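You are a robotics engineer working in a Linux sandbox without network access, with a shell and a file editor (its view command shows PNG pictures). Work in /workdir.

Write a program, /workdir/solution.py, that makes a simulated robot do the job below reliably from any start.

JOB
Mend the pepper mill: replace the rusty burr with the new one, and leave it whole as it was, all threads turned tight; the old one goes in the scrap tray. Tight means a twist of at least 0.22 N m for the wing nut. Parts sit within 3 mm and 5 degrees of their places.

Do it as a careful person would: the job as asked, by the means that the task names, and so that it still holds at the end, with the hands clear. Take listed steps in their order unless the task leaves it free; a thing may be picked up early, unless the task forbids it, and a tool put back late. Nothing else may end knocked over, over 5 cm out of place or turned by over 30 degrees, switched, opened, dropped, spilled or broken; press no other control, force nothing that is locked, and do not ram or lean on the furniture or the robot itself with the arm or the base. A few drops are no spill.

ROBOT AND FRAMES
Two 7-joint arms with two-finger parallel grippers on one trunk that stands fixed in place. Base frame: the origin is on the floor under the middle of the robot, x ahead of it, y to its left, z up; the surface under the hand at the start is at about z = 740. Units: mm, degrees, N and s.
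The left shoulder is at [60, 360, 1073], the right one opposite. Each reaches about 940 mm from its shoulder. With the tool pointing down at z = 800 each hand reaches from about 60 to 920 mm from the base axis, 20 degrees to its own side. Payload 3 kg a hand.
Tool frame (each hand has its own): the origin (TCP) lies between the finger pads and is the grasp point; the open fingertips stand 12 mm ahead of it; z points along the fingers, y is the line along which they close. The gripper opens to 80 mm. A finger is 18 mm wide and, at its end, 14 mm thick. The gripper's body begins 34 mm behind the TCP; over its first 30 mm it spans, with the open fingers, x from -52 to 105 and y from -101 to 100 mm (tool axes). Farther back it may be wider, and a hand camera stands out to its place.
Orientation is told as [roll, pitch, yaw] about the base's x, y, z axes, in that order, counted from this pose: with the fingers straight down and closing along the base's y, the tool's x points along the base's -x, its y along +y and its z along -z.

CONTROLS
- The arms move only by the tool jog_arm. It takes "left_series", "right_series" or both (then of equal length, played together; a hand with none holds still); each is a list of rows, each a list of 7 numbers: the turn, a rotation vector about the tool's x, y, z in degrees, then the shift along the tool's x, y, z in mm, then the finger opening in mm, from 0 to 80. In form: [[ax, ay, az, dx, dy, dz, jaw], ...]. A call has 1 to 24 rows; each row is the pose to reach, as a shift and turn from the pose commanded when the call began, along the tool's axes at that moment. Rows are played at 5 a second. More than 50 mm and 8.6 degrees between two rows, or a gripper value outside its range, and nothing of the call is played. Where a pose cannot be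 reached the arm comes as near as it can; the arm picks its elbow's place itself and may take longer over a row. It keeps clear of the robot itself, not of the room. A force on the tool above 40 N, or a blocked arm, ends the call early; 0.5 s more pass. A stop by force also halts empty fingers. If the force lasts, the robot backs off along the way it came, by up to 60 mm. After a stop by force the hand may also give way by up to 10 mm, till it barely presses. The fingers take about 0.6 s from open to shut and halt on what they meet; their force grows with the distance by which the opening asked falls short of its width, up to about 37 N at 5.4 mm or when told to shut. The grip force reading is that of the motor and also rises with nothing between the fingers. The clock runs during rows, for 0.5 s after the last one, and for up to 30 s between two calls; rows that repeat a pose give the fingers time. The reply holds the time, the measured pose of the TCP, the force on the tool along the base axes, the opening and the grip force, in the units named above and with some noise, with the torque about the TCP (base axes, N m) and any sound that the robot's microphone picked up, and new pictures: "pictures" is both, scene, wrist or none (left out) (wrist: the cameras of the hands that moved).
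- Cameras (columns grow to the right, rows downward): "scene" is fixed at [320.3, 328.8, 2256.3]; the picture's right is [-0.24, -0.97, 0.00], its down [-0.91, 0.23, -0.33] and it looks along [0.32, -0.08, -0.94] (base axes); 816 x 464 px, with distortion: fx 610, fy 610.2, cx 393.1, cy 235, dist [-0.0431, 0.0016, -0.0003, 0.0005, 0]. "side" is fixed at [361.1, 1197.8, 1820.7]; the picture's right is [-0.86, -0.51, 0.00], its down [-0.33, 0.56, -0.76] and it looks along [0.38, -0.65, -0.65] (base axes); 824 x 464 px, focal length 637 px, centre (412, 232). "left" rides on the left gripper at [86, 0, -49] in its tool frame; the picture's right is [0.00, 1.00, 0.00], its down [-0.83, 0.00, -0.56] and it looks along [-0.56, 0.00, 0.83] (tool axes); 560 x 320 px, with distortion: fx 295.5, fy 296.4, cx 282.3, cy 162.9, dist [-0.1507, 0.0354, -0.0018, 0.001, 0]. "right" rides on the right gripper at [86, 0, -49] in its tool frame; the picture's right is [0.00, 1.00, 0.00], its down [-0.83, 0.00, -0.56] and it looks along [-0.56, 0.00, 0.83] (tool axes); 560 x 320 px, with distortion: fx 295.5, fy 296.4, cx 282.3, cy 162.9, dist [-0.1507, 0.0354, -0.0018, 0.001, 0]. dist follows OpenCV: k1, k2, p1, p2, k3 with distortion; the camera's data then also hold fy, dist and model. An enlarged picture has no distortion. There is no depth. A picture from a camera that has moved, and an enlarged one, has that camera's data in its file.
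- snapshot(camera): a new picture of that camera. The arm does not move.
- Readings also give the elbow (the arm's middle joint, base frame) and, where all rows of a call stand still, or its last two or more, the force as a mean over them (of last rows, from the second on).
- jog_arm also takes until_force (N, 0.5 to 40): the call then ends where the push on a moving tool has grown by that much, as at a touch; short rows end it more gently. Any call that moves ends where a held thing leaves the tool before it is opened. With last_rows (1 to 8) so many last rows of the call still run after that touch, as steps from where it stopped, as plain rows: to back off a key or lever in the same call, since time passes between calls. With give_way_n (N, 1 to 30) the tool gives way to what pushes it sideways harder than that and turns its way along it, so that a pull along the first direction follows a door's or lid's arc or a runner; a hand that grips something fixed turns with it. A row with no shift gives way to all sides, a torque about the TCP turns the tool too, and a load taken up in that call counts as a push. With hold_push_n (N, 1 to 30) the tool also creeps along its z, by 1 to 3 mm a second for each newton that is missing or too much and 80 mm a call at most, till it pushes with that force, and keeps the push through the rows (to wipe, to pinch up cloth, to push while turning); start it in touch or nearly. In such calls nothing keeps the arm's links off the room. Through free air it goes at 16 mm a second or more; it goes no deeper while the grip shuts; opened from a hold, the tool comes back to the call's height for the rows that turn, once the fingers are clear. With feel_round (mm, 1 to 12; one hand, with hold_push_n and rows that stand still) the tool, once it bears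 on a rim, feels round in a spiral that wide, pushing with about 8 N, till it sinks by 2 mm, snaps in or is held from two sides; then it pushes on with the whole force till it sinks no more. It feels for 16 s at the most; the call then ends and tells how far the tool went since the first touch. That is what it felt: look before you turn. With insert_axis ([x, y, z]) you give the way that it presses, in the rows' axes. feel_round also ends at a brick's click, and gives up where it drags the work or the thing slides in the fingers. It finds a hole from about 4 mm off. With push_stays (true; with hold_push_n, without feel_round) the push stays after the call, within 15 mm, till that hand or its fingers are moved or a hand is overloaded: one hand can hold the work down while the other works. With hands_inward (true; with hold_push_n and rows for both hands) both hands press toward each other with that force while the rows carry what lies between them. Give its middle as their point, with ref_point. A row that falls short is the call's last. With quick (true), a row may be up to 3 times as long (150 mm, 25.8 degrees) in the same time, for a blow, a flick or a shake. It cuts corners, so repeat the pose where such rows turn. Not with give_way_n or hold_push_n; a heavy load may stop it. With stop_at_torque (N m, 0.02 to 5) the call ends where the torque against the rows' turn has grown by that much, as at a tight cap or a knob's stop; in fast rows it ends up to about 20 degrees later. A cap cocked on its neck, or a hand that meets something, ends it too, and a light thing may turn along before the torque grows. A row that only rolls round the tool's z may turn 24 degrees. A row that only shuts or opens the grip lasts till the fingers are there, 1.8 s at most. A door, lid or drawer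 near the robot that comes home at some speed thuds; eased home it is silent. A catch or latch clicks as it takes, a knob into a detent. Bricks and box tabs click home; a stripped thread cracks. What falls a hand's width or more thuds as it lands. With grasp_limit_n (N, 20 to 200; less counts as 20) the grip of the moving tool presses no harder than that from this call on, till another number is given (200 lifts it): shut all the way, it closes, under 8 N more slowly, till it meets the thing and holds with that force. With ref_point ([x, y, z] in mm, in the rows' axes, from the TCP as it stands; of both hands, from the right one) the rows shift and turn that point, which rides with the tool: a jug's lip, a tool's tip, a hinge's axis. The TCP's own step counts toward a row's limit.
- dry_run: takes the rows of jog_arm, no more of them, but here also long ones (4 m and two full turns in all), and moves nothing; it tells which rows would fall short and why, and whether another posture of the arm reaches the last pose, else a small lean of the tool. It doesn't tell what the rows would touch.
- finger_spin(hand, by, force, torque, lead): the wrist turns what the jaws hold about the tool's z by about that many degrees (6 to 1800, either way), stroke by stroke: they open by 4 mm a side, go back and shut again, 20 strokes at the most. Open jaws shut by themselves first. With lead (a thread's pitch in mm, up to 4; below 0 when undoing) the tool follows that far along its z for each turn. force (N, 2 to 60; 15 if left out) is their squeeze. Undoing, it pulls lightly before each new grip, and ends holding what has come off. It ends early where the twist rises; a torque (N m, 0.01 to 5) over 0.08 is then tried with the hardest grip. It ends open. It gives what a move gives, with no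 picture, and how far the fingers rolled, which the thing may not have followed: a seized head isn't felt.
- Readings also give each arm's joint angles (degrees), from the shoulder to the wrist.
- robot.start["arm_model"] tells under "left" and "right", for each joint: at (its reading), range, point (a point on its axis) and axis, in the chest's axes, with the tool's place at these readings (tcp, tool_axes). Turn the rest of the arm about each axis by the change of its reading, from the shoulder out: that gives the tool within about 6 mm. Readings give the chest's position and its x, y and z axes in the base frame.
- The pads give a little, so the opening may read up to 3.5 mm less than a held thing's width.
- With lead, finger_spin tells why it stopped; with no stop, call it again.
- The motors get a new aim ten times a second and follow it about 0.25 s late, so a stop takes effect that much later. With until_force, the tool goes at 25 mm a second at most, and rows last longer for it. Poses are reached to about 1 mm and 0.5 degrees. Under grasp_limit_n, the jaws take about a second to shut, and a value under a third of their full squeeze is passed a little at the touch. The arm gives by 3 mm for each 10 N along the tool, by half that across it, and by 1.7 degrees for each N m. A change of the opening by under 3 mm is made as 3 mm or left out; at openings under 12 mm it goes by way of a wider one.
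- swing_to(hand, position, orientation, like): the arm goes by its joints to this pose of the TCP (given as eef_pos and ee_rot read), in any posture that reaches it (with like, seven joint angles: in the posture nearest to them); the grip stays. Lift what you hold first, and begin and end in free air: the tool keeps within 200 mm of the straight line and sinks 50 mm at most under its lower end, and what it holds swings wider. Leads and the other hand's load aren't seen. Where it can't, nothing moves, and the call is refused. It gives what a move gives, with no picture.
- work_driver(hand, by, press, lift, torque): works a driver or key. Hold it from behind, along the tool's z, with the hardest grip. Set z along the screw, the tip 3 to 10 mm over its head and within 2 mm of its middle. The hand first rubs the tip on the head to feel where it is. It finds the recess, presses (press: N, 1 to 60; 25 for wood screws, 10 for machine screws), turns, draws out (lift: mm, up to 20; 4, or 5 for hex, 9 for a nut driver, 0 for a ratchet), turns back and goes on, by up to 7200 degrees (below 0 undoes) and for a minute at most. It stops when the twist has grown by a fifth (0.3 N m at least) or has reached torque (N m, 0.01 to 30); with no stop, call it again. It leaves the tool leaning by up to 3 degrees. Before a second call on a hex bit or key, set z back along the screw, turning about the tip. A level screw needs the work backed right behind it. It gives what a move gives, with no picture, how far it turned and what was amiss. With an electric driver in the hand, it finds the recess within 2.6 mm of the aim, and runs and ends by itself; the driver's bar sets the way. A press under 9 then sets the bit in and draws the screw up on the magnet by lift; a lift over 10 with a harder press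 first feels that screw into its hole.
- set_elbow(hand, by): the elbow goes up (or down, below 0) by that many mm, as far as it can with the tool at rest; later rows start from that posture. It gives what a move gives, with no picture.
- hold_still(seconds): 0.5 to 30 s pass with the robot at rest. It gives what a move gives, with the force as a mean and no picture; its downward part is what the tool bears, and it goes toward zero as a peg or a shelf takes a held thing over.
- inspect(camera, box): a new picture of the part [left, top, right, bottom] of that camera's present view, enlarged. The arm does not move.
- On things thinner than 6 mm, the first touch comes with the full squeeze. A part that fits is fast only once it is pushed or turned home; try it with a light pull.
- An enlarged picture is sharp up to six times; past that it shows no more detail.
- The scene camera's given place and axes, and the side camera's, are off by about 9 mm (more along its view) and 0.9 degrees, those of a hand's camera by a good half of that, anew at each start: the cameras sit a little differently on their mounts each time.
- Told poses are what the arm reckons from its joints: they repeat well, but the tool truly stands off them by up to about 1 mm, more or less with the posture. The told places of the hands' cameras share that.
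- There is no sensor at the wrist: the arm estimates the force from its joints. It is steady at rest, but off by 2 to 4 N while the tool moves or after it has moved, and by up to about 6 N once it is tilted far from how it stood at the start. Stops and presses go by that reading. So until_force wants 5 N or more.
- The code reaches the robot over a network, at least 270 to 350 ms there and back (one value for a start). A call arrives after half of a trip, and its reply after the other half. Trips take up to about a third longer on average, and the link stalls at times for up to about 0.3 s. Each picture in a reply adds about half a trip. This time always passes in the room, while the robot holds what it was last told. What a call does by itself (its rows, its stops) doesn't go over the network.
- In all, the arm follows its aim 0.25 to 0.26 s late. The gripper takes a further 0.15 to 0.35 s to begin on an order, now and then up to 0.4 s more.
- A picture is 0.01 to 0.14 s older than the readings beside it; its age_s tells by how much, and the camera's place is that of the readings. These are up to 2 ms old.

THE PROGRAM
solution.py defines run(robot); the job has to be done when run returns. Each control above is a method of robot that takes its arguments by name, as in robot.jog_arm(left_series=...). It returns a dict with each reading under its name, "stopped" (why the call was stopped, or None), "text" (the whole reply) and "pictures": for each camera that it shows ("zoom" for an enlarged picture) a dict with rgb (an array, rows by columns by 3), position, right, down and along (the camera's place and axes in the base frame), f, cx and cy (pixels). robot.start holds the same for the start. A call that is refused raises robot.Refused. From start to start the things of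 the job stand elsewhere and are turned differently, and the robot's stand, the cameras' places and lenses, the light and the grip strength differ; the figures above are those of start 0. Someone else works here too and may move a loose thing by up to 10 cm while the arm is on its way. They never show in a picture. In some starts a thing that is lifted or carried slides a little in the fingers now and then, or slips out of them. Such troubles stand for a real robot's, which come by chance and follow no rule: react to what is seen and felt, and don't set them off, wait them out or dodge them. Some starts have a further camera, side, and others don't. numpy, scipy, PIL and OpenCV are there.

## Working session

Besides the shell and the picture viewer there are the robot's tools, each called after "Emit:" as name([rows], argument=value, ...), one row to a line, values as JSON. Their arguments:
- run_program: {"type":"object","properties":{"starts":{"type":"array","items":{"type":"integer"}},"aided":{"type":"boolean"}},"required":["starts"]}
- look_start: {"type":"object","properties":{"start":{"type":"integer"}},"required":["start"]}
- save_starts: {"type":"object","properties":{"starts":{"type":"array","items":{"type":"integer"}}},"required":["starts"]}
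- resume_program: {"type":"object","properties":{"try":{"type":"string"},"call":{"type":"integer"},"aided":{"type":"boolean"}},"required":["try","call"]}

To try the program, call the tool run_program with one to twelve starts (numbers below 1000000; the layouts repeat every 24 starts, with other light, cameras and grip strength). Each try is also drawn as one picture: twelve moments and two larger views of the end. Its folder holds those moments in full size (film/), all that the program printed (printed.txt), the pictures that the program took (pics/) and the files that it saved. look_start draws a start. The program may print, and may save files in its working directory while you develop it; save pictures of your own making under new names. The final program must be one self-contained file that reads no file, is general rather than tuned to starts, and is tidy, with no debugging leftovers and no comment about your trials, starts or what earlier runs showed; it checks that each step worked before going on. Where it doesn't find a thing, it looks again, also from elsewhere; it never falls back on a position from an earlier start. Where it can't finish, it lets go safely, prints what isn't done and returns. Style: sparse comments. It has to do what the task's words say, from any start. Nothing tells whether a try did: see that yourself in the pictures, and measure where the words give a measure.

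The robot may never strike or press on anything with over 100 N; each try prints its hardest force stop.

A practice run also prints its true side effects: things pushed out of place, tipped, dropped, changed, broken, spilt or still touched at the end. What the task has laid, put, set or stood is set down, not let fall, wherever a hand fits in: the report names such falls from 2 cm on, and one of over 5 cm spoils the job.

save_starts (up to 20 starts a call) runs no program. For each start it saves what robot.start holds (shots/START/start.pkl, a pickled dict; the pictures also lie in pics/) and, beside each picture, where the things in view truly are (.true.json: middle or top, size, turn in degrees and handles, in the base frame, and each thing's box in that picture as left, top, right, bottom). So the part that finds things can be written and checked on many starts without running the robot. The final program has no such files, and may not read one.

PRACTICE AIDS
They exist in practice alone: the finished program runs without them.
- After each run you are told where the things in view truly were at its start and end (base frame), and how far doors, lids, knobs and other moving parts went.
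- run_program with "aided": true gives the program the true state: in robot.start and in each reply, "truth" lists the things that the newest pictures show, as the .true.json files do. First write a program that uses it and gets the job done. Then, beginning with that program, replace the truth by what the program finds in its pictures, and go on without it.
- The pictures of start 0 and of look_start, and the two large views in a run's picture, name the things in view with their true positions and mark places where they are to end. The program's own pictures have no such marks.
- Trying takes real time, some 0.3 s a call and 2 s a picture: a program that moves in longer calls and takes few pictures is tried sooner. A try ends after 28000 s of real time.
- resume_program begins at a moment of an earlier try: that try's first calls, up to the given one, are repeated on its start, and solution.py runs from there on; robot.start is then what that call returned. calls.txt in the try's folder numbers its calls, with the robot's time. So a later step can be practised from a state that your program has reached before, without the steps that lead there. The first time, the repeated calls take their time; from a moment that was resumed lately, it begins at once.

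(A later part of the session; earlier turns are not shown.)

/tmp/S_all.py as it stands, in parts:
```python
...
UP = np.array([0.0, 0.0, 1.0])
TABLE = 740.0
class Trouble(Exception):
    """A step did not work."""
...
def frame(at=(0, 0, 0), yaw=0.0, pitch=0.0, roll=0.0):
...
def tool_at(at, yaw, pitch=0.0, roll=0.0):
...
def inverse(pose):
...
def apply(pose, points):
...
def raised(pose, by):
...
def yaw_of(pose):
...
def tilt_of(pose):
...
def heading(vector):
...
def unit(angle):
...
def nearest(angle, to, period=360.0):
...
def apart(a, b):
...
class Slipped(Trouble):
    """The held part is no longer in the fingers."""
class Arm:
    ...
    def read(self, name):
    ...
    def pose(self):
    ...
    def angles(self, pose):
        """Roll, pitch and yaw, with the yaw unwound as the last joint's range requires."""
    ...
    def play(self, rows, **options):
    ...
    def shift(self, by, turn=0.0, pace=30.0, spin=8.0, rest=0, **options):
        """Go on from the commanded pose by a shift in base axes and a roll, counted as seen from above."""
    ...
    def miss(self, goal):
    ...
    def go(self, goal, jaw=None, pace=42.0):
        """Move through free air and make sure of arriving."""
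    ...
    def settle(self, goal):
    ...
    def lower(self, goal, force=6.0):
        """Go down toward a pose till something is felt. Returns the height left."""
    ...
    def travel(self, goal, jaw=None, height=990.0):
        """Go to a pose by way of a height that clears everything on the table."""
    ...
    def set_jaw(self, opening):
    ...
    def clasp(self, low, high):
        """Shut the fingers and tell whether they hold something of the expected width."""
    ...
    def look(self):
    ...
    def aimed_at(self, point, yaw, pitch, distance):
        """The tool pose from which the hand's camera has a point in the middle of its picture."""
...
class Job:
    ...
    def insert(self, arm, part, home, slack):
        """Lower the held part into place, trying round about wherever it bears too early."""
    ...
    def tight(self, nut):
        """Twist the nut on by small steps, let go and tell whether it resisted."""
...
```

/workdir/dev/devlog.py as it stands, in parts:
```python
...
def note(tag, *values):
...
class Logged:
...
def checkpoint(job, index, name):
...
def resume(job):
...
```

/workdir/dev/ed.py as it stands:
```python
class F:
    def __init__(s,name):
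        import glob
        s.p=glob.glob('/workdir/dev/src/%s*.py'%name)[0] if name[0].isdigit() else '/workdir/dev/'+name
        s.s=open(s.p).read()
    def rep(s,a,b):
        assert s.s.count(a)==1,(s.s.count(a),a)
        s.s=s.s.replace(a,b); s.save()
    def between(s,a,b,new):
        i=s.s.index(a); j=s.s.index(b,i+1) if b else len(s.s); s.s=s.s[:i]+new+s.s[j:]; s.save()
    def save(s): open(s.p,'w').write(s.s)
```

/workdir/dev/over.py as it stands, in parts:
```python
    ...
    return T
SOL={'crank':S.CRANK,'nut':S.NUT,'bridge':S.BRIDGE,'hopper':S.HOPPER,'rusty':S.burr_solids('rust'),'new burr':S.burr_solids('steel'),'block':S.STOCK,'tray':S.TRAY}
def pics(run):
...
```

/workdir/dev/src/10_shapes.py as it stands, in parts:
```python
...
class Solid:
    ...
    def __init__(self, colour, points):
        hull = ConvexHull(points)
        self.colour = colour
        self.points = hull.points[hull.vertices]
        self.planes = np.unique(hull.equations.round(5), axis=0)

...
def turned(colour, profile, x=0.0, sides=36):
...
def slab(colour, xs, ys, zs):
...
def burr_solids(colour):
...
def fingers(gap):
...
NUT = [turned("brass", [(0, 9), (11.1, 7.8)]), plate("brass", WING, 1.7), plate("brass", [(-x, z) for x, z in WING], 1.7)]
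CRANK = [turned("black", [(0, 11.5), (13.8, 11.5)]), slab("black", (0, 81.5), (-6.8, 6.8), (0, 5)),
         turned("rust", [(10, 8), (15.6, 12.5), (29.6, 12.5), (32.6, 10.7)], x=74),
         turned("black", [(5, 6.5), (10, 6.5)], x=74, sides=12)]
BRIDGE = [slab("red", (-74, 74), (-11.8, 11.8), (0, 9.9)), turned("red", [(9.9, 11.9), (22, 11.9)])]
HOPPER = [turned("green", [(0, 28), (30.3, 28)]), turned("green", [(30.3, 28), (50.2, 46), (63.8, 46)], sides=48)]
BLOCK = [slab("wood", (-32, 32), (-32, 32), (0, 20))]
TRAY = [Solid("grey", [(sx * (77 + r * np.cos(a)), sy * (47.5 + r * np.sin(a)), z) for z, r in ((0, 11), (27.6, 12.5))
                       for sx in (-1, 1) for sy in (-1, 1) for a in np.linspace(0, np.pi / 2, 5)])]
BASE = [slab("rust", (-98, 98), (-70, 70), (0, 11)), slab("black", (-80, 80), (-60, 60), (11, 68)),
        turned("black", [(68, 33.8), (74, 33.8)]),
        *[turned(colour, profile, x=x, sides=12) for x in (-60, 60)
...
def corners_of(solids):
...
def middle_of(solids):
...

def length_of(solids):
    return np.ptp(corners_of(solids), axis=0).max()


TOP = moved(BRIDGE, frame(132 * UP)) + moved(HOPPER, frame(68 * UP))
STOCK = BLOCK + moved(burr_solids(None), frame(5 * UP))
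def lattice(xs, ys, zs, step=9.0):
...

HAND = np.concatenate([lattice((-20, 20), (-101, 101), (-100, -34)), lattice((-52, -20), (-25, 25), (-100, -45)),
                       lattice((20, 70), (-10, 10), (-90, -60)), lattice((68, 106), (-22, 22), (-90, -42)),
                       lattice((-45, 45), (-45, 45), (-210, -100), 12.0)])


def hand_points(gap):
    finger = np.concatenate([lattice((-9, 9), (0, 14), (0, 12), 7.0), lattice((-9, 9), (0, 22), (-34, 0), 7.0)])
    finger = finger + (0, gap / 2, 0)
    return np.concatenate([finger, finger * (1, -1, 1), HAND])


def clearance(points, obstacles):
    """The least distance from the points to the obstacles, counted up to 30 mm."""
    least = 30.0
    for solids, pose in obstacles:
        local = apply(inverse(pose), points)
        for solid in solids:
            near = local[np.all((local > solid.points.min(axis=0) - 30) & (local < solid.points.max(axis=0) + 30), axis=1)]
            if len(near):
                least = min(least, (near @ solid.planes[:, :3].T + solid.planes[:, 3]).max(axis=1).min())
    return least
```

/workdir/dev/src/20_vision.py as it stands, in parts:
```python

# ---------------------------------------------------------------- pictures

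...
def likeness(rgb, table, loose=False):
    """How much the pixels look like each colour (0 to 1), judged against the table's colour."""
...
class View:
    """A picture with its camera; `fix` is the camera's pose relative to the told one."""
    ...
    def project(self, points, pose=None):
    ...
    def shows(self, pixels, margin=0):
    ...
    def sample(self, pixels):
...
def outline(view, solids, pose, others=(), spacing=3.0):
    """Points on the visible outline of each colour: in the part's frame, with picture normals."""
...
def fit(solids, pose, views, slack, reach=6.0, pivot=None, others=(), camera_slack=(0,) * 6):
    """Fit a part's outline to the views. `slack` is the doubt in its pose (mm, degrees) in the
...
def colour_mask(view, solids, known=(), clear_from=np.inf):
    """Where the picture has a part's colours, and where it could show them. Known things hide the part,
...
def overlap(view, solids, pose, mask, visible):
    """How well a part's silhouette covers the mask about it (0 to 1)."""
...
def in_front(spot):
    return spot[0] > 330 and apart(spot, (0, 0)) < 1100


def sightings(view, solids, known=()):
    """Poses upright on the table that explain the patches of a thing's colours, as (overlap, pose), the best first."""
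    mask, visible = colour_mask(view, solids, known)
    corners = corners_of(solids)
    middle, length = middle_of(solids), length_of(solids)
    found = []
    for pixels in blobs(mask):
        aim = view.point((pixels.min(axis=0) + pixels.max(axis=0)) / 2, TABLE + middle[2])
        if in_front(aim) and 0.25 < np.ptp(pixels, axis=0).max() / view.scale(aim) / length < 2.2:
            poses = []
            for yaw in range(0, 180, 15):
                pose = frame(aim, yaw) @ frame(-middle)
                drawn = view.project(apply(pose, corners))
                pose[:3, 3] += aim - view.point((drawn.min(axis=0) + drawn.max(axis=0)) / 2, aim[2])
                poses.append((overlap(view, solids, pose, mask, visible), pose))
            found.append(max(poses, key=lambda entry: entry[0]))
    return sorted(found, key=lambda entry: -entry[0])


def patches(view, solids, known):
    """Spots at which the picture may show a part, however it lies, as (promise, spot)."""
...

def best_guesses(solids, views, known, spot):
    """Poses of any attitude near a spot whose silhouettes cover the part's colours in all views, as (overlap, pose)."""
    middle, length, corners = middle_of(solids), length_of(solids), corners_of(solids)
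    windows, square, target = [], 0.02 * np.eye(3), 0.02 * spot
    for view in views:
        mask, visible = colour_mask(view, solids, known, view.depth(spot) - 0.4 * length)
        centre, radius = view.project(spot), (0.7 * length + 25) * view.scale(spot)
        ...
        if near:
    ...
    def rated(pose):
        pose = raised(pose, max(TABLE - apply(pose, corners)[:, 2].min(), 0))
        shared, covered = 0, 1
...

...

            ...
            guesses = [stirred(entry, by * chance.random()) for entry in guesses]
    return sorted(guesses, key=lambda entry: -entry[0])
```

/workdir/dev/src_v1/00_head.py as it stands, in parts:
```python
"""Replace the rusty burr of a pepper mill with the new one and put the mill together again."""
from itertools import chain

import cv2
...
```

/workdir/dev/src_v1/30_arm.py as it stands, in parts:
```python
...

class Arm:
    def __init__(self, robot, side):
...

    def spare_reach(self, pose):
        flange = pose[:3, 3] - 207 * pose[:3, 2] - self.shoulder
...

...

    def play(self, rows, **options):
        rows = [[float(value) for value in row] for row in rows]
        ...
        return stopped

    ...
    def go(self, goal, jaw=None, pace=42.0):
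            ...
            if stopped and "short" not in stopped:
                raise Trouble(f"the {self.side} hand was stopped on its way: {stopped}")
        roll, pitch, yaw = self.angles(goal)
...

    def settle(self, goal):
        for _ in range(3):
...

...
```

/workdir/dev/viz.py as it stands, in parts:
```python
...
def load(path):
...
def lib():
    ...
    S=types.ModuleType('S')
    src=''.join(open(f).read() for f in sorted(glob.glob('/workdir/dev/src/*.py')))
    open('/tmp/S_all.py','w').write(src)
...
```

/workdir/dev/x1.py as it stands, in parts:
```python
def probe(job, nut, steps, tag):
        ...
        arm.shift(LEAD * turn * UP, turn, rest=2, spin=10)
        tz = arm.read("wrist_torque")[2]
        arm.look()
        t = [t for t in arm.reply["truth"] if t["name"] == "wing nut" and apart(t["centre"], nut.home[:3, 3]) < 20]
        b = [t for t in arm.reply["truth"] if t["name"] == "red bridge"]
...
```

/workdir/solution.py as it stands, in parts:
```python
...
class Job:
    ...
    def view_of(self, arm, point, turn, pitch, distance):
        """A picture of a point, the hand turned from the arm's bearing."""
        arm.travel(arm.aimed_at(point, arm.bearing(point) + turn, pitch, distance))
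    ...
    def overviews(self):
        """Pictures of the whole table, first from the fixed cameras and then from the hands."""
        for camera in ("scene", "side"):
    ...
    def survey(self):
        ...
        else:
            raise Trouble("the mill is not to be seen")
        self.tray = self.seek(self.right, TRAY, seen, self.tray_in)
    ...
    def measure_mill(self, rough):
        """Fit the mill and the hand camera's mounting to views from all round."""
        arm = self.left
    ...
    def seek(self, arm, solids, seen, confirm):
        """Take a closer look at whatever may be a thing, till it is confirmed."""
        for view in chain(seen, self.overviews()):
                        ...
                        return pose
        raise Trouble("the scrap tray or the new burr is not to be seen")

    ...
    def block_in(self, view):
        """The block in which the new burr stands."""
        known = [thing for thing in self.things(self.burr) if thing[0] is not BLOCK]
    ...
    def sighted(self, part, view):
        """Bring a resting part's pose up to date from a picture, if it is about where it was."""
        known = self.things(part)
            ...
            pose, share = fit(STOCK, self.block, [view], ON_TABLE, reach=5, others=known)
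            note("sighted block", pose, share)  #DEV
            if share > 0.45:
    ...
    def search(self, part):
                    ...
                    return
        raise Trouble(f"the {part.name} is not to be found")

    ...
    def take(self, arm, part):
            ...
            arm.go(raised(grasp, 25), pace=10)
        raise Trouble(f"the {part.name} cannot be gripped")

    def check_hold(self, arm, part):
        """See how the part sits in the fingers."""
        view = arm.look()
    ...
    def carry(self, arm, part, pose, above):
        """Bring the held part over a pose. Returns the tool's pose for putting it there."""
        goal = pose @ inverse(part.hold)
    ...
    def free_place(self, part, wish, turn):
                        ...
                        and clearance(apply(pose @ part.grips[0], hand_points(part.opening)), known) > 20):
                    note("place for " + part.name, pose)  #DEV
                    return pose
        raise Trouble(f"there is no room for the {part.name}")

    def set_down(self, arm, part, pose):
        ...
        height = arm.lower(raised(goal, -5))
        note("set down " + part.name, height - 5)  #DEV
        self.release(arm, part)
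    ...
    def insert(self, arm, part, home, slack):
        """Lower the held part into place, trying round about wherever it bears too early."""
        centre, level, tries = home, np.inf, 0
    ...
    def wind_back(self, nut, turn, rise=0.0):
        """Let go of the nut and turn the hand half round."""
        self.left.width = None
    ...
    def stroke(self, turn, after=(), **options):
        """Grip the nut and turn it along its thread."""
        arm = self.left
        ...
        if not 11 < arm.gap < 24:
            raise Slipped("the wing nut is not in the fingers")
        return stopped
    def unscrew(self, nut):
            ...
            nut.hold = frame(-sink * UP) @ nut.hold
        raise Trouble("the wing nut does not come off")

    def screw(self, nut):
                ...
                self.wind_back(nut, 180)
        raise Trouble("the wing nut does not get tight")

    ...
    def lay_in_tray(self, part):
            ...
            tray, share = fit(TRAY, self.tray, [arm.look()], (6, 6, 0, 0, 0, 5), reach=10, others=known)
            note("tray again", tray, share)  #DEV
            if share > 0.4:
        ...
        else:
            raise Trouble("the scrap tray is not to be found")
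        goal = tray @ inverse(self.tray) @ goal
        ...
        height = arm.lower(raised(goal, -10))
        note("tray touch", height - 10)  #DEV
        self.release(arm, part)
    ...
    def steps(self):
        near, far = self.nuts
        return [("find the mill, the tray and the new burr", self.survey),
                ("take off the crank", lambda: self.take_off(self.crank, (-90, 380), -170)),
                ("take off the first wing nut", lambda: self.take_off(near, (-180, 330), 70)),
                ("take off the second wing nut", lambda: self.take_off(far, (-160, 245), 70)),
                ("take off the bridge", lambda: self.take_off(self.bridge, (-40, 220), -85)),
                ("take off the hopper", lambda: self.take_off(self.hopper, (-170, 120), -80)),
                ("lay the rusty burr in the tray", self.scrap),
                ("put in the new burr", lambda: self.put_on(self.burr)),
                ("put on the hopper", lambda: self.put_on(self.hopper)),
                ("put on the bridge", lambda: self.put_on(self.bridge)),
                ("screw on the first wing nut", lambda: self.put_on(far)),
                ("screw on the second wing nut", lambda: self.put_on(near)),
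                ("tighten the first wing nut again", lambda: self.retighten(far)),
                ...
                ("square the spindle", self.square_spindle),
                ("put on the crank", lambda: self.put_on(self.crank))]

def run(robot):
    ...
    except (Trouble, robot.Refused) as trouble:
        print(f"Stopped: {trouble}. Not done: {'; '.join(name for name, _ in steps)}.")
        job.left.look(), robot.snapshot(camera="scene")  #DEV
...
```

```bash
cd /workdir; cat > dev/t_dry.py <<'E'
import sys,pickle,re; sys.path.insert(0,'/workdir/dev')
from viz import *; S=lib()
D=pickle.load(open('/workdir/runs/031_start4/dry.pkl','rb'))
rows=[]
for sg,at,yaw,pitch,text in D:
    sh=np.array([60,360*sg,1073.]); pose=S.tool_at(at,yaw,pitch); z=pose[:3,2]
    fl=at-207*z-sh; rad=fl-(fl@z)*z; w=fl-88*rad/np.linalg.norm(rad); d=np.linalg.norm(w)
    out=S.unit(S.heading(fl)); side=np.cross(S.UP,out)
    incl=np.degrees(-np.arcsin(w[2]/d)+np.arccos(np.clip((393**2+d*d-327**2)/(2*393*d),-1,1)))+12
    lean=np.degrees(np.arctan2(z@out,-z[2])); sw=np.degrees(np.arcsin(z@side))*sg
    turn=sg*(yaw-S.heading(at-sh))
    rows.append((text.startswith('every'),90-incl-lean,sw,turn,d,S.apart(at,sh),sg,text))
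ok=np.array([r[0] for r in rows]); print(ok.mean())
j6=np.array([r[1] for r in rows])
for lo in range(-50,60,10): m=(j6>=lo)&(j6<lo+10); print(lo,m.sum(),ok[m].mean().round(2) if m.any() else '')
for r in rows:
    if not r[0] and r[1]>-28: print('j6 %.0f side %.0f turn %.0f d %.0f r %.0f %d'%r[1:7],re.sub(r'.*short: ','',r[7])[:130])
E
python dev/t_dry.py
```

```text
0.9016666666666666
-50 7 1.0
-40 16 0.88
-30 23 1.0
-20 28 0.89
-10 35 0.91
0 38 0.89
10 48 0.94
20 75 0.89
30 70 0.96
40 83 0.89
50 64 0.91
j6 3 side -0 turn -180 d 336 r 479 1 row 10, 11, 12, 13, 14, 15 (row 10: joint 7 at its end (1 is at the shoulder); short by 2.0 mm and 9.0 degrees; another posture of
j6 28 side -5 turn -192 d 667 r 813 1 row 9, 10, 11, 12, 13, 14, 15 (row 9: joint 7 at its end (1 is at the shoulder); short by 3.0 mm and 37.0 degrees; another posture
j6 30 side 33 turn -109 d 618 r 716 1 row 9, 10, 11, 12, 13, 14, 15 (row 9: the arm would meet the other arm; short by 40.0 mm and 16.0 degrees; another posture of the 
j6 10 side 18 turn -147 d 619 r 761 1 row 10 (row 10: the arm would meet the other arm; short by 36.0 mm and 314.0 degrees; another posture of the arm reaches the last 
j6 -11 side -6 turn -189 d 506 r 669 1 row 9, 10 (row 9: joint 7 at its end (1 is at the shoulder); short by 2.0 mm and 22.0 degrees; another posture of the arm reaches 
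j6 95 side 19 turn -35 d 659 r 610 1 row 8, 9, 10, 11, 12, 13, 14, 15 (row 8: the arm would meet the other arm; short by 32.0 mm and 8.0 degrees; another posture of th
j6 119 side 5 turn -189 d 701 r 585 1 row 10, 11, 12, 13, 14, 15 (row 10: joint 2, 7 at its end (1 is at the shoulder); short by 3.0 mm and 11.0 degrees; another postur
j6 28 side 13 turn -156 d 678 r 848 1 row 8, 9, 10, 11, 12, 13, 14, 15 (row 8: the arm would meet the other arm; short by 28.0 mm and 13.0 degrees; another posture of t
j6 59 side 22 turn -66 d 647 r 681 1 row 9, 10, 11, 12, 13, 14, 15 (row 9: the arm would meet the other arm; short by 3.0 mm and 1.0 degrees; another posture of the ar
j6 104 side 4 turn -187 d 664 r 573 1 row 9, 10, 11, 12, 13, 14, 15 (row 9: the arm would meet the other arm; short by 5.0 mm and 67.0 degrees; another posture of the a
j6 16 side -1 turn -183 d 535 r 664 1 row 9, 10, 11, 12, 13, 14, 15 (row 9: joint 7 at its end (1 is at the shoulder); short by 4.0 mm and 34.0 degrees; another posture
j6 84 side 26 turn -55 d 692 r 693 1 row 9, 10, 11, 12, 13, 14, 15 (row 9: the arm would meet the other arm; short by 11.0 mm and 4.0 degrees; another posture of the a
j6 24 side 13 turn -149 d 644 r 787 1 row 9, 10, 11, 12, 13, 14 (row 9: the arm would meet the other arm; short by 7.0 mm and 3.0 degrees; another posture of the arm re
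j6 39 side -5 turn -195 d 690 r 825 1 row 10, 11, 12, 13, 14, 15 (row 10: the arm is stretched; short by 23.0 mm and 227.0 degrees; another posture of the arm reaches t
j6 44 side 41 turn -101 d 667 r 750 1 row 7, 8, 9, 10, 11, 12, 13, 14, 15 (row 7: the arm would meet the other arm; short by 28.0 mm and 11.0 degrees; another posture o
j6 92 side 6 turn -192 d 609 r 534 1 row 9, 10, 12, 13, 14, 15 (row 9: joint 2, 7 at its end (1 is at the shoulder); short by 2.0 mm and 16.0 degrees; another posture 
j6 51 side -3 turn -168 d 562 r 577 1 row 9, 10, 11, 12, 13, 14, 15 (row 9: joint 2, 7 at its end (1 is at the shoulder); short by 5.0 mm and 45.0 degrees; another post
j6 -9 side 1 turn -178 d 522 r 667 1 row 9, 10, 11, 12, 13, 14, 15 (row 9: joint 7 at its end (1 is at the shoulder); short by 2.0 mm and 34.0 degrees; another posture
j6 66 side -0 turn 1 d 611 r 640 1 row 10 (row 10: the arm would meet the other arm; short by 12.0 mm and 1.0 degrees; another posture of the arm reaches the last po
j6 54 side -2 turn -172 d 617 r 649 1 row 9, 10, 11, 12, 13, 14, 15 (row 9: joint 7 at its end (1 is at the shoulder); short by 5.0 mm and 48.0 degrees; another posture
j6 25 side 12 turn 27 d 657 r 804 1 row 9, 10, 11, 12, 13, 14, 15 (row 9: the arm would meet the other arm; short by 19.0 mm and 1.0 degrees; another posture of the a
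j6 72 side 41 turn 106 d 646 r 664 1 row 10 (row 10: the arm would meet the other arm; short by 4.0 mm and 2.0 degrees; another posture of the arm reaches the last pos
j6 36 side 50 turn 69 d 688 r 792 1 row 9, 10, 11, 12, 13, 14, 15 (row 9: the arm would meet the other arm; short by 17.0 mm and 3.0 degrees; another posture of the a
j6 90 side 7 turn -13 d 675 r 605 1 row 8, 9, 10, 11, 12, 13, 14, 15 (row 8: the arm would meet the other arm; short by 19.0 mm and 4.0 degrees; another posture of th
j6 43 side 18 turn -94 d 616 r 701 1 row 10, 11, 12, 13, 14, 15 (row 10: the arm would meet the other arm; short by 33.0 mm and 13.0 degrees; another posture of the ar
j6 6 side -1 turn -185 d 460 r 568 1 row 9, 10, 11, 12, 13, 14, 15 (row 9: joint 2, 7 at its end (1 is at the shoulder); short by 4.0 mm and 28.0 degrees; another post
j6 89 side 34 turn -56 d 608 r 573 1 row 10 (row 10: the arm would meet the other arm; short by 17.0 mm and 7.0 degrees; another posture of the arm reaches the last po
j6 8 side 37 turn -134 d 659 r 804 1 row 7, 8, 9, 10, 11, 12, 13, 14, 15 (row 7: the arm would meet the other arm; short by 23.0 mm and 11.0 degrees; another posture o
j6 16 side -2 turn -187 d 487 r 628 1 row 10, 11, 12, 13, 14, 15 (row 10: joint 7 at its end (1 is at the shoulder); short by 0.0 mm and 9.0 degrees; another posture of
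j6 49 side 45 turn 71 d 688 r 808 1 row 9, 10, 11, 12, 13, 14, 15 (row 9: the arm would meet the other arm; short by 22.0 mm and 4.0 degrees; another posture of the a
j6 65 side -3 turn 10 d 649 r 660 1 row 9, 10, 11, 12, 13, 14, 15 (row 9: the arm would meet the other arm; short by 28.0 mm and 3.0 degrees; another posture of the a
j6 53 side 30 turn 97 d 645 r 697 1 row 10, 11, 12, 13, 14, 15 (row 10: the arm would meet the other arm; short by 29.0 mm and 8.0 degrees; another posture of the arm
j6 44 side 17 turn -91 d 638 r 714 1 row 10, 11, 12, 13, 14, 15 (row 10: the arm would meet the other arm; short by 22.0 mm and 9.0 degrees; another posture of the arm
j6 67 side 46 turn 98 d 650 r 685 1 row 10, 11, 12, 13, 14, 15 (row 10: the arm would meet the other arm; short by 10.0 mm and 4.0 degrees; another posture of the arm
j6 49 side 25 turn -101 d 687 r 775 1 row 7, 8, 9, 10, 11, 12, 13, 14, 15 (row 7: the arm would meet the other arm; short by 6.0 mm and 2.0 degrees; another posture of 
j6 46 side 3 turn -117 d 664 r 747 1 row 9, 10, 11, 12, 13, 14, 15 (row 9: the arm would meet the other arm; short by 8.0 mm and 3.0 degrees; another posture of the ar
j6 60 side -6 turn -163 d 526 r 513 1 row 10, 11, 12, 13, 14, 15 (row 10: joint 2, 7 at its end (1 is at the shoulder); short by 2.0 mm and 25.0 degrees; another postur
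j6 67 side 5 turn -193 d 552 r 522 1 row 12, 13, 14, 15 (row 12: joint 2, 7 at its end (1 is at the shoulder); short by 39.0 mm and 0.0 degrees; another posture of the
j6 55 side 1 turn -25 d 690 r 765 1 row 8, 9, 10, 11, 12, 13, 14, 15 (row 8: the arm would meet the other arm; short by 5.0 mm and 1.0 degrees; another posture of the
j6 56 side 48 turn -100 d 674 r 770 1 row 6, 7, 8, 9, 10, 11, 12, 13, 14, 15 (row 6: the arm would meet the other arm; short by 15.0 mm and 6.0 degrees; another posture
j6 23 side 0 turn -179 d 532 r 644 1 row 10, 11, 12, 13, 14, 15 (row 10: joint 7 at its end (1 is at the shoulder); short by 1.0 mm and 21.0 degrees; another posture o
j6 79 side 13 turn -34 d 694 r 691 1 row 9, 10, 11, 12, 13, 14, 15 (row 9: the arm would meet the other arm; short by 16.0 mm and 4.0 degrees; another posture of the a
j6 47 side 3 turn 12 d 712 r 829 1 row 9, 10, 11, 12, 13, 14, 15 (row 9: the arm would meet the other arm; short by 18.0 mm and 1.0 degrees; another posture of the a
j6 35 side -1 turn -185 d 632 r 730 1 row 9, 10, 11, 12, 13, 14, 15 (row 9: joint 7 at its end (1 is at the shoulder); short by 3.0 mm and 41.0 degrees; another posture
j6 48 side 32 turn -95 d 599 r 686 1 row 10, 11, 12, 13, 14, 15 (row 10: the arm would meet the other arm; short by 4.0 mm and 2.0 degrees; another posture of the arm 
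j6 1 side 6 turn -172 d 592 r 780 -1 row 9, 10, 11, 12, 13, 14, 15 (row 9: joint 7 at its end (1 is at the shoulder); short by 5.0 mm and 43.0 degrees; another posture
j6 21 side 3 turn -171 d 631 r 776 -1 row 9, 10, 11, 12, 13, 14, 15 (row 9: joint 7 at its end (1 is at the shoulder); short by 6.0 mm and 52.0 degrees; another posture
j6 -9 side -8 turn -193 d 552 r 703 -1 row 8, 9, 10 (row 8: joint 7 at its end (1 is at the shoulder); short by 4.0 mm and 43.0 degrees; another posture of the arm reach
j6 -7 side 16 turn -164 d 685 r 887 -1 row 10 (row 10: the arm is stretched; short by 38.0 mm and 291.0 degrees; another posture of the arm reaches the last pose)
j6 -15 side 14 turn -164 d 588 r 765 -1 row 10, 11, 12, 13, 14, 15 (row 10: joint 7 at its end (1 is at the shoulder); short by 2.0 mm and 22.0 degrees; another posture o
j6 65 side -5 turn -163 d 635 r 658 -1 row 10, 11, 12, 13, 14, 15 (row 10: joint 7 at its end (1 is at the shoulder); short by 3.0 mm and 44.0 degrees; another posture o
j6 66 side 2 turn -183 d 539 r 480 -1 row 11, 12, 13, 14, 15 (row 11: joint 2, 7 at its end (1 is at the shoulder); short by 44.0 mm and 2.0 degrees; another posture of
j6 40 side 1 turn -187 d 555 r 605 -1 row 9, 10, 11, 12, 13, 14, 15 (row 9: joint 2, 7 at its end (1 is at the shoulder); short by 1.0 mm and 30.0 degrees; another post
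j6 97 side -7 turn -168 d 634 r 522 -1 row 10, 11, 12, 13, 14, 15 (row 10: joint 2, 7 at its end (1 is at the shoulder); short by 2.0 mm and 16.0 degrees; another postur
j6 -13 side -12 turn -195 d 610 r 771 -1 row 9, 10 (row 9: joint 7 at its end (1 is at the shoulder); short by 2.0 mm and 15.0 degrees; another posture of the arm reaches 
j6 22 side -4 turn -186 d 665 r 841 -1 row 10 (row 10: the arm is stretched; short by 23.0 mm and 247.0 degrees; another posture of the arm reaches the last pose)
```

```bash
cd /workdir; python - <<'E'
import sys; sys.path.insert(0,'dev')
from ed import F
f=F('10')
f.rep('''        self.colour = colour
''','''        self.colour, self.volume = colour, hull.volume
''')
f.rep('''BASE = [slab("rust", (-98, 98), (-70, 70), (0, 11)), slab("black", (-80, 80), (-60, 60), (11, 68)),
        turned("black", [(68, 33.8), (74, 33.8)]),''','''TRAY_WALLS = [slab("grey", (-88, 88), (-58, 58), (0, 4)),
              *[slab("grey", (side * 86, side * 90), (-60, 60), (0, 28)) for side in (-1, 1)],
              *[slab("grey", (-90, 90), (side * 56, side * 60), (0, 28)) for side in (-1, 1)]]
BASE = [slab("rust", (-98, 98), (-70, 70), (0, 11)), slab("rust", (-80, 80), (-58, 58), (11, 52)),
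        slab("black", (-80, 80), (-60, 60), (52, 68)), turned("black", [(68, 33.8), (74, 33.8)]),''')
f.rep('''def length_of(solids):''','''def lowest(solids, pose):
    return apply(pose, corners_of(solids))[:, 2].min()


def length_of(solids):''')
f.between('HAND = np','def clearance','''HAND = np.concatenate([lattice((-20, 20), (-101, 101), (-100, -34)), lattice((-52, -20), (-25, 25), (-100, -45)),
                       lattice((20, 70), (-10, 10), (-90, -60)), lattice((68, 103), (-22, 22), (-90, -53)),
                       lattice((-45, 45), (-45, 45), (-210, -100), 12.0)])


def finger_points(gap):
    finger = np.concatenate([lattice((-9, 9), (0, 14), (0, 12), 5.0), lattice((-9, 9), (0, 22), (-34, 0), 7.0)])
    finger = finger + (0, gap / 2, 0)
    return np.concatenate([finger, finger * (1, -1, 1)])


def hand_points(gap):
    return np.concatenate([finger_points(gap), HAND])


def sag(tool, gap):
    """The height over the table that the tool's origin needs at its attitude."""
    return max(-(finger_points(gap) @ tool[2, :3]).min(), 3 - (HAND @ tool[2, :3]).min())


''')
f=F('20')
f.rep("max(TABLE - apply(pose, corners)[:, 2].min(), 0)","max(TABLE - lowest(solids, pose), 0)")
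f.rep("    middle, length, corners = middle_of(solids), length_of(solids), corners_of(solids)\n    windows","    middle, length = middle_of(solids), length_of(solids)\n    windows")
f.rep("spot[0] > 330","spot[0] > 420")
f.rep('''def best_guesses(solids, views, known, spot):
    """Poses of any attitude near a spot whose silhouettes cover the part's colours in all views, as (overlap, pose)."""''','''def locate(solids, views, known, spot):
    """The pose of any attitude near a spot that best explains the views, with its overlap and its share of outline."""''')
f.rep('''    return sorted(guesses, key=lambda entry: -entry[0])
''','''    results = []
    for _, pose in guesses:
        for reach in (6, 3):
            pose, share = fit(solids, pose, views, (4, 4, 4, 10, 10, 10), reach, frame(apply(pose, middle)), known)
        results.append((pose, rated(pose)[0], share))
    return max(results, key=lambda result: result[1] + 0.5 * result[2])
''')
f=F('30')
f.rep('''class Arm:''','''class Blocked(Trouble):
    """The hand did not get to where it was sent."""


class Arm:''')
f.between('    def spare_reach','    def play','''    def posture(self, pose):
        """The reach that is left over (mm) and the bend of the wrist (joint 6), the elbow being up."""
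        axis = pose[:3, 2]
        flange = pose[:3, 3] - 207 * axis - self.shoulder
        across = flange - (flange @ axis) * axis
        wrist = flange - 88 * across / np.linalg.norm(across)
        span = np.linalg.norm(wrist)
        slope = np.arccos(min((393 ** 2 + span ** 2 - 327 ** 2) / (2 * 393 * span), 1)) - np.arcsin(wrist[2] / span)
        lean = np.arctan2(axis @ unit(heading(flange)), -axis[2])
        return 719 - span, 78 - np.degrees(slope + lean)

    def reaches(self, pose):
        spare, bend = self.posture(pose)
        turn = self.sign * (self.angles(pose)[2] - self.bearing(pose[:3, 3]))
        return spare > 3 and bend > -30 and -197 < turn < 112 and apart(pose[:3, 3], self.shoulder) > 280

    def drawn_in(self, pose):
        """The pose, drawn toward the shoulder as far as the arm's reach demands."""
        while self.posture(pose)[0] < 5 and apart(pose[:3, 3], self.shoulder) > 400:
            pose = frame(-2 * unit(self.bearing(pose[:3, 3]))) @ pose
        return pose

''')
f.between('''                raise Trouble(f"the {self.side} hand was stopped''','    def settle','''                raise Blocked(f"the {self.side} hand was stopped on its way: {stopped}")
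        if min(self.at[2], goal[2, 3]) > TABLE + 270:
            roll, pitch, yaw = self.angles(goal)
            with suppress(self.robot.Refused):
                self.reply = self.robot.swing_to(hand=self.side, position=goal[:3, 3].tolist(),
                                                 orientation=[roll, pitch, nearest(yaw, 0.0)], like=self.easy_joints)
                return
        raise Blocked(f"the {self.side} hand cannot get to {goal[:3, 3].round()}")

''')
f=F('00')
f.rep("from itertools import chain\n","from contextlib import suppress\nfrom itertools import chain, cycle, product\n")
E
cat > dev/src/40_job.py <<'E'


# ---------------------------------------------------------------- the job

LEAD = 1.25 / 360
IN_HAND = (1, 0.3, 4, 1.5, 4, 2)
RINGS = [r * unit(a + 20 * r) for r, n in ((0, 1), (1.3, 6), (2.7, 10), (4.2, 14)) for a in np.arange(n) * 360 / n]
TWISTS = (0, 10, 20, 30, 40, 50, 5, 15, 25, 35, 45, 55)


def diameters(x, z, width):
    return [((x, 0, z), unit(angle), width) for angle in range(0, 180, 10)]


class Part:
    """`grips` are the usual tool poses in the part's frame, the best first, and `turn` is the handiest yaw for them.
    `pinches` are further holds, as (middle, direction, width). `period` is the part's symmetry, `rise` frees it
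    from the mill, and `stance` is the tilt at which it is kept on the table."""

    def __init__(self, name, solids, grips, pinches, opening, width, turn, period, rise, stance=0):
        self.name, self.solids, self.grips, self.pinches = name, solids, grips, pinches
        self.opening, self.width, self.turn, self.period, self.rise, self.stance = opening, width, turn, period, rise, stance
        self.centre = np.average([solid.points.mean(axis=0) for solid in solids], 0, [solid.volume for solid in solids])
        self.home = self.pose = self.hold = self.arm = None

    @property
    def now(self):
        return self.pose if self.arm is None else self.arm.pose @ self.hold

    @property
    def mounted(self):
        return apart(self.now[:3, 3], self.home[:3, 3]) < 12 and tilt_of(self.now) < 25


def make_parts():
    x, y, z = np.eye(3)
    crank = Part("crank", CRANK, [tool_at((0, 0, 13.5), yaw) for yaw in (180, 0)],
                 diameters(0, 8, 23.5) + diameters(74, 22, 25) + [((38, 0, 2.5), y, 13.6), ((38, 0, 2.5), z, 5)],
                 opening=45, width=23.7, turn=-170, period=360, rise=30)
    nuts = [Part("wing nut", NUT, [tool_at((0, 0, 13.3), 0)],
                 [((0, 0, 14.5), x, 36.5), ((0, 0, 6), y, 16.5), *[((0, -2 * s, 9), (0, 0.5 * s, 0.866), 19) for s in (-1, 1)]],
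                 opening=44, width=16.0, turn=10, period=180, rise=20) for _ in range(2)]
    bridge = Part("bridge", BRIDGE, [tool_at((0, 0, 25), 0)],
                  diameters(0, 18, 23.7) + [((along, 0, 5), *way) for along in (-45, -25, 25, 45) for way in ((y, 23.6), (z, 10))],
                  opening=45, width=23.7, turn=-80, period=180, rise=66)
    hopper = Part("hopper", HOPPER, [tool_at((-2, -44, 68.5), 0, -45)], diameters(0, 12, 56),
                  opening=18, width=4.1, turn=-72, period=15, rise=132)
    shank = [pinch for height in (55, 75, 100) for pinch in diameters(0, height, 11.8)]
    rusty = Part("rusty burr", burr_solids("rust"), [tool_at((0, 0, 63), 0, -60) @ frame(-3 * UP)], shank,
                 opening=36, width=11.6, turn=-10, period=5, rise=30, stance=97)
    burr = Part("new burr", burr_solids("steel"),
                [tool_at((0, 0, 104), 0, -25), tool_at((0, 0, 97), 0, -45), tool_at((0, 0, 73), 0, -50) @ frame(-5.5 * UP)],
                shank, opening=40, width=11.8, turn=10, period=5, rise=30, stance=97)
    return crank, *nuts, bridge, hopper, rusty, burr


class Job:
    def __init__(self, robot):
        self.robot = robot
        self.left, self.right = Arm(robot, "left"), Arm(robot, "right")
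        self.parts = make_parts()
        self.crank, *self.nuts, self.bridge, self.hopper, self.rusty, self.burr = self.parts
        self.mill = self.tray = self.block = None
        self.table, self.strokes = TABLE, 0
        self.chance = np.random.default_rng(0)

    def things(self, *without):
        things = [(BASE, self.mill), (TRAY_WALLS, self.tray), (BLOCK, self.block)]
        things += [(part.solids, part.now) for part in self.parts]
        without = [thing.solids if isinstance(thing, Part) else thing for thing in without]
        mine = [part.now for part in self.parts if part.solids is NUT and any(thing is NUT for thing in without)]
        return things

    def owner(self, part):
        return self.right if part is self.rusty else self.left

    def withdraw(self, arm):
        rest = tool_at(arm.shoulder + (320, 140 * arm.sign, 25), 0)
        if arm.miss(rest)[0] > 20:
            arm.travel(rest, height=1050)

    def make_room(self, arm):
        self.withdraw(self.right if arm is self.left else self.left)

    def view_of(self, arm, point, turn, pitch, distance):
        """A picture of a point, the hand turned from the arm's bearing."""
        self.make_room(arm)
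        arm.travel(arm.aimed_at(point, arm.bearing(point) + turn * arm.sign, pitch, distance))
        return arm.look()

    # ------------------------------------------------------------ finding

    def overviews(self):
        """Pictures of the whole table, first from the fixed cameras and then from the hands."""
        for camera in ("scene", "side"):
            if camera in self.robot.start["pictures"]:
                self.withdraw(self.right)
                self.withdraw(self.left)
                yield View(self.robot.snapshot(camera=camera)["pictures"][camera], np.eye(4))
        for arm, bearing in product((self.left, self.right), (-30, -5, 20)):
            yield self.view_of(arm, (arm.shoulder + 720 * unit(bearing * arm.sign)) * (1, 1, 0) + TABLE * UP, 0, 10, 450)

    def survey(self):
        seen = []
        for view in self.overviews():
            seen.append(view)
            found = sightings(view, TOP)
            if found and found[0][0] > 0.4 and self.measure_mill(found[0][1]):
                break
        else:
            raise Trouble("the mill is not to be seen")
        self.adjust_right_camera()
        self.tray = self.seek(self.right, TRAY, seen, self.tray_in, "scrap tray")
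        self.block = self.seek(self.left, BLOCK, seen, self.block_in, "new burr")
        self.burr.pose = raised(self.block, 5)

    def measure_mill(self, rough):
        """Fit the mill and the hand camera's mounting to views from all round."""
        arm = self.left
        view = self.view_of(arm, apply(rough, 145 * UP), 18, 0, 280)
        found = sightings(view, TOP)
        if not found or found[0][0] < 0.35:
            return False
        arm.tint = view.tint
        pose, _ = fit(TOP, found[0][1], [view], (10, 10, 0, 0, 0, 8), reach=14)
        views = [view] + [self.view_of(arm, apply(pose, 145 * UP), *stand) for stand in
                          ((18, -35, 250), (108, 0, 185), (18, 0, 185), (-72, 0, 185), (-152, 25, 200), (-72, -30, 240))]
        pose, share = fit(TOP, pose, views, (10, 10, 10, 0, 0, 5), reach=10, camera_slack=(5, 5, 5, 0.6, 0.6, 0.6))
        note("mill", pose, share)  #DEV
        if share < 0.45:
            return False
        arm.fix, self.table = inverse(view.told) @ view.pose, pose[2, 3]
        self.mill = frame(pose[:3, 3], nearest(yaw_of(pose), arm.bearing(pose[:3, 3]) - 90, 180))
        places = ((0, 171), (-60, 142), (60, 142), (0, 132), (0, 68), (0, 53), (0, 53))
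        for part, (x, z) in zip(self.parts, places):
            part.home = self.mill @ frame((x, 0, z))
            part.pose = None if part is self.burr else part.home
        for part in (self.crank, *self.nuts):
            pose, share = self.pointing(part, views[2:6])
            part.home = part.pose = frame(part.home[:3, 3], yaw_of(pose))
            note("first " + part.name, pose, share)  #DEV
        return True

    def pointing(self, part, views):
        """Fit the crank or a wing nut at its place, whichever way it points."""
        marks = CRANK[2:3] if part is self.crank else NUT
        masks = [colour_mask(view, marks) for view in views]
        turns = [part.home @ frame(yaw=yaw) for yaw in range(0, part.period, 5)]
        best = max(turns, key=lambda turn: sum(overlap(view, marks, turn, *mask) for view, mask in zip(views, masks)))
        return fit(part.solids, best, views, (0.5, 0.5, 3, 1, 3, 5), reach=4, others=self.things(part))

    def adjust_right_camera(self):
        arm = self.right
        views = [self.view_of(arm, apply(self.mill, 130 * UP), *stand) for stand in ((70, -10, 300), (0, -25, 240), (-70, -10, 300))]
        _, share = fit(TOP, self.mill, views, (0,) * 6, reach=10, camera_slack=(5, 5, 5, 0.6, 0.6, 0.6))
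        note("right camera", inverse(views[0].told) @ views[0].pose, share)  #DEV
        if share > 0.35:
            arm.fix, arm.tint = inverse(views[0].told) @ views[0].pose, views[0].tint

    def seek(self, arm, solids, seen, confirm, name):
        """Take a closer look at whatever may be a thing, till it is confirmed."""
        for view in chain(seen, self.overviews()):
            tried = []
            for score, pose in sightings(view, solids, self.things()):
                place = pose[:3, 3]
                if score > 0.3 and 400 < apart(place, arm.shoulder) < 930 and all(apart(place, old) > 40 for old in tried):
                    tried.append(place)
                    with suppress(Blocked):
                        pose = confirm(self.view_of(arm, place, 0, 0, 340))
                        if pose is not None:
                            return pose
        raise Trouble(f"the {name} is not to be seen")

    def tray_in(self, view):
        known = self.things(TRAY_WALLS)
        for score, pose in sightings(view, TRAY, known)[:2]:
            pose, share = fit(TRAY, pose, [view], (8, 8, 0, 0, 0, 8), reach=12, others=known)
            note("tray", pose, share, score)  #DEV
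            if score > 0.5 and share > 0.35:
                return pose
        return None

    def block_in(self, view):
        """The block in which the new burr stands."""
        known = self.things(self.burr, BLOCK)
        for score, pose in sightings(view, BLOCK, known)[:3]:
            pose, share = fit(STOCK, pose, [view], (8, 8, 0, 0, 0, 10), reach=10, others=known)
            ring = view.project(apply(pose, [13 * unit(a) + 21 * UP for a in range(0, 360, 30)]))
            wood = likeness(view.sample(ring[None]), view.table)["wood"].mean()
            note("block", pose, share, score, wood)  #DEV
            if score > 0.3 and share > 0.45 and wood < 0.4:
                return pose
        return None

    def in_block(self, part):
        return part is self.burr and apart(part.pose[:3, 3], self.block[:3, 3]) < 5 and tilt_of(part.pose) < 10

    def sighted(self, part, view):
        """Bring a resting part's pose up to date from a picture, if it is about where it was."""
        if self.in_block(part):
            pose, share = fit(STOCK, self.block, [view], (3, 3, 0, 0, 0, 4), reach=5, others=self.things(part, BLOCK))
            note("sighted block", pose, share)  #DEV
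            if share > 0.45:
                self.block, part.pose = pose, pose @ inverse(self.block) @ part.pose
            return share > 0.45
        slack = (3, 3, 0, 0, 0, 4 * (part.period >= 180)) if tilt_of(part.pose) < 1 else (1.5, 1.5, 0.5, 2, 2, 3)
        pose, share = fit(part.solids, part.pose, [view], slack, 4, frame(apply(part.pose, part.centre)), self.things(part))
        note("sighted " + part.name, pose, share, part.pose)  #DEV
        if share > 0.35:
            part.pose = pose
        return share > 0.35

    def search(self, part):
        """Find a part that is not where it was, however it lies."""
        last = apply(part.pose, part.centre) * (1, 1, 0) + self.table * UP
        arm, known, tried = self.arm_for(last), self.things(part), []
        stocked = self.in_block(part)
        around = (self.view_of(arm, last, *stand) for stand in ((0, 15, 430), (-80, 5, 430), (70, 5, 430), (-170, 20, 430)))
        for view in chain(around, self.overviews()):
            block = self.block_in(view) if stocked else None
            if block is not None:
                self.block, part.pose = block, raised(block, 5)
                return
            spots = sorted(patches(view, part.solids, known), key=lambda entry: apart(entry[1], last) / 250 - entry[0])
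            for spot in [spot for _, spot in spots if all(apart(spot, old) > 35 for old in tried)][:2]:
                tried.append(spot)
                with suppress(Blocked):
                    if len(tried) < 12 and self.examine(part, spot):
                        return
        raise Trouble(f"the {part.name} is not to be found")

    def arm_for(self, spot):
        return self.left if spot[1] > -50 else self.right

    def examine(self, part, spot):
        views = [self.view_of(self.arm_for(spot), spot, *stand) for stand in ((70, 0, 340), (0, 15, 340), (-80, 0, 340))]
        pose, cover, share = locate(part.solids, views, self.things(part), spot)
        note("examine " + part.name, pose, cover, share, spot, tilt_of(pose), lowest(part.solids, pose))  #DEV
        if cover < 0.4 or share < 0.35:
            return False
        if lowest(part.solids, pose) < self.table + 3:
            pose = frame(pose[:3, 3], yaw_of(pose)) if tilt_of(pose) < 10 else pose
            pose = raised(pose, self.table - lowest(part.solids, pose))
        part.pose = pose
        return True

    # ------------------------------------------------------------ gripping

    def room(self, arm, part, tool, opening):
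        """The hand's least distance from other things on its way down to a grip; negative where it cannot get there."""
        if not (arm.reaches(tool) and arm.reaches(raised(tool, 25))) or tool[2, 3] - sag(tool, opening) < self.table - 1:
            return -np.inf
        way = (tool, raised(tool, 25), *[raised(tool, by) @ frame(-35 * UP) for by in (25, 70)])
        return clearance(np.concatenate([apply(pose, hand_points(opening)) for pose in way]), self.things(part))

    def best_grip(self, arm, part, pose, grips):
        """Of the part's like poses and the grips, the handiest pair that leaves the hand room, with that room."""
        def awkward(option):
            tool = option[0] @ option[1]
            return abs(nearest(arm.angles(tool)[2] - arm.bearing(tool[:3, 3]) - part.turn * arm.sign, 0)) + 600 * abs(tool[2, 1])

        enough, best = 12 if part.stance else 1, (pose, grips[0], -np.inf)
        for grip in grips:
            for like, _ in sorted([(pose @ frame(yaw=turn), grip) for turn in range(0, 360, part.period)], key=awkward):
                if abs((like @ grip)[2, 1]) < 0.4:
                    room = self.room(arm, part, like @ grip, part.opening)
                    if room >= enough:
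                        return like, grip, room
                    if room > best[2] + 0.5:
                        best = like, grip, room
        return best

    def grasp(self, arm, part, grip, width, opening):
        """Shut the fingers on a part after a last look at it, and tell whether they hold it."""
        self.make_room(arm)
        before = part.pose
        arm.travel(arm.drawn_in(raised(before @ grip, 25) @ frame(-35 * UP)), opening)
        if not self.sighted(part, arm.look()):
            self.search(part)
            return False
        tool = part.pose @ grip
        if np.linalg.norm((tool - before @ grip)[:3, 3]) > 4 or abs(yaw_of(part.pose @ inverse(before))) > 5:
            return False
        tool = raised(tool, max(self.table + sag(tool, opening) - tool[2, 3], 0))
        arm.go(raised(tool, 25))
        if arm.lower(tool, force=9) < 2.5:
            arm.settle(tool)
            if arm.clasp(width - 2.5, width + 2.5):
                part.arm, part.hold = arm, inverse(tool) @ part.pose
                note("clasp " + part.name, arm.gap, arm.pose, tool)  #DEV
                return True
        note("missed " + part.name, arm.gap, arm.pose, tool)  #DEV
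        arm.set_jaw(opening)
        arm.go(raised(tool, 25), pace=10)
        self.search(part)
        return False

    def take(self, part):
        """Get a part into its usual grip."""
        arm = self.owner(part)
        for attempt in range(10):
            pose, grip, room = self.best_grip(arm, part, part.pose, part.grips)
            note("grip " + part.name, pose, room)  #DEV
            if room < 0 or attempt in (4, 7):
                self.rearrange(part)
                continue
            part.pose = pose
            if part in self.nuts and part.mounted:
                grip = raised(grip, 2.7)
            if self.grasp(arm, part, grip, part.width, part.opening):
                return
        raise Trouble(f"the {part.name} cannot be gripped")

    def pinch_plans(self, part):
        """Ways to pinch a part and lay it down nearer to its stance, as (cost, grip, width, the tool's last pitch)."""
        pitches = np.arange(-60, 61, 4)
        ups = np.array([tool_at((0, 0, 0), 0, pitch)[2, :3] for pitch in pitches])
        sags = np.array([sag(tool_at((0, 0, 0), 0, pitch), 40) for pitch in pitches])
        corners, plans = corners_of(part.solids), []
        for (middle, direction, width), side in product(part.pinches, (-1, 1)):
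            spot, across = apply(part.pose, middle), side * part.pose[:3, :3] @ direction
            if abs(across[2]) > 0.35:
                continue
            for pitch in pitches:
                attitude = frame(spot, heading(across) - 90, roll=np.degrees(np.arcsin(across[2]))) @ tool_at((0, 0, 0), 0, pitch)
                floor = self.table + 0.3 + sag(attitude, width + 14)
                for along, up in product((-8, -4, 0, 4, 8), (0, 6)):
                    tool = frame(along * unit(heading(across) - 90) + max(up, floor - spot[2]) * UP) @ attitude
                    x, _, z = apply(inverse(tool), spot)
                    if min(9 - abs(x), 12 - z) < 2 or z < -6:
                        continue
                    hold = inverse(tool) @ part.pose
                    heights = -(apply(hold, corners) @ ups.T).min(axis=0)
                    tilts = np.degrees(np.arccos(np.clip(ups @ hold[:3, 2], -1, 1)))
                    weight = apply(hold, part.centre)
                    costs = (np.maximum(abs(tilts - part.stance), 8) + heights + ups @ weight + 0.1 * abs(pitches)
                             + 10 * np.maximum(sags - heights, 0))
                    cost = (costs.min() + 0.1 * abs(pitch) + 60 * abs(across[2]) - 1.5 * min(9 - abs(x), 12 - z, 6)
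                            + 0.15 * np.linalg.norm(weight))
                    plans.append((cost, inverse(hold), width, pitches[costs.argmin()]))
        return plans

    def rearrange(self, part):
        """Take a part by any pinch that is free, and lay it in the open as near to its stance as the hand can turn it."""
        owner, itself = self.owner(part), [(part.solids, part.pose)]
        options = [(cost + 25 * (arm is not owner) + 4 * self.chance.random(), arm, *plan)
                   for cost, *plan in self.pinch_plans(part) for arm in (self.left, self.right)]
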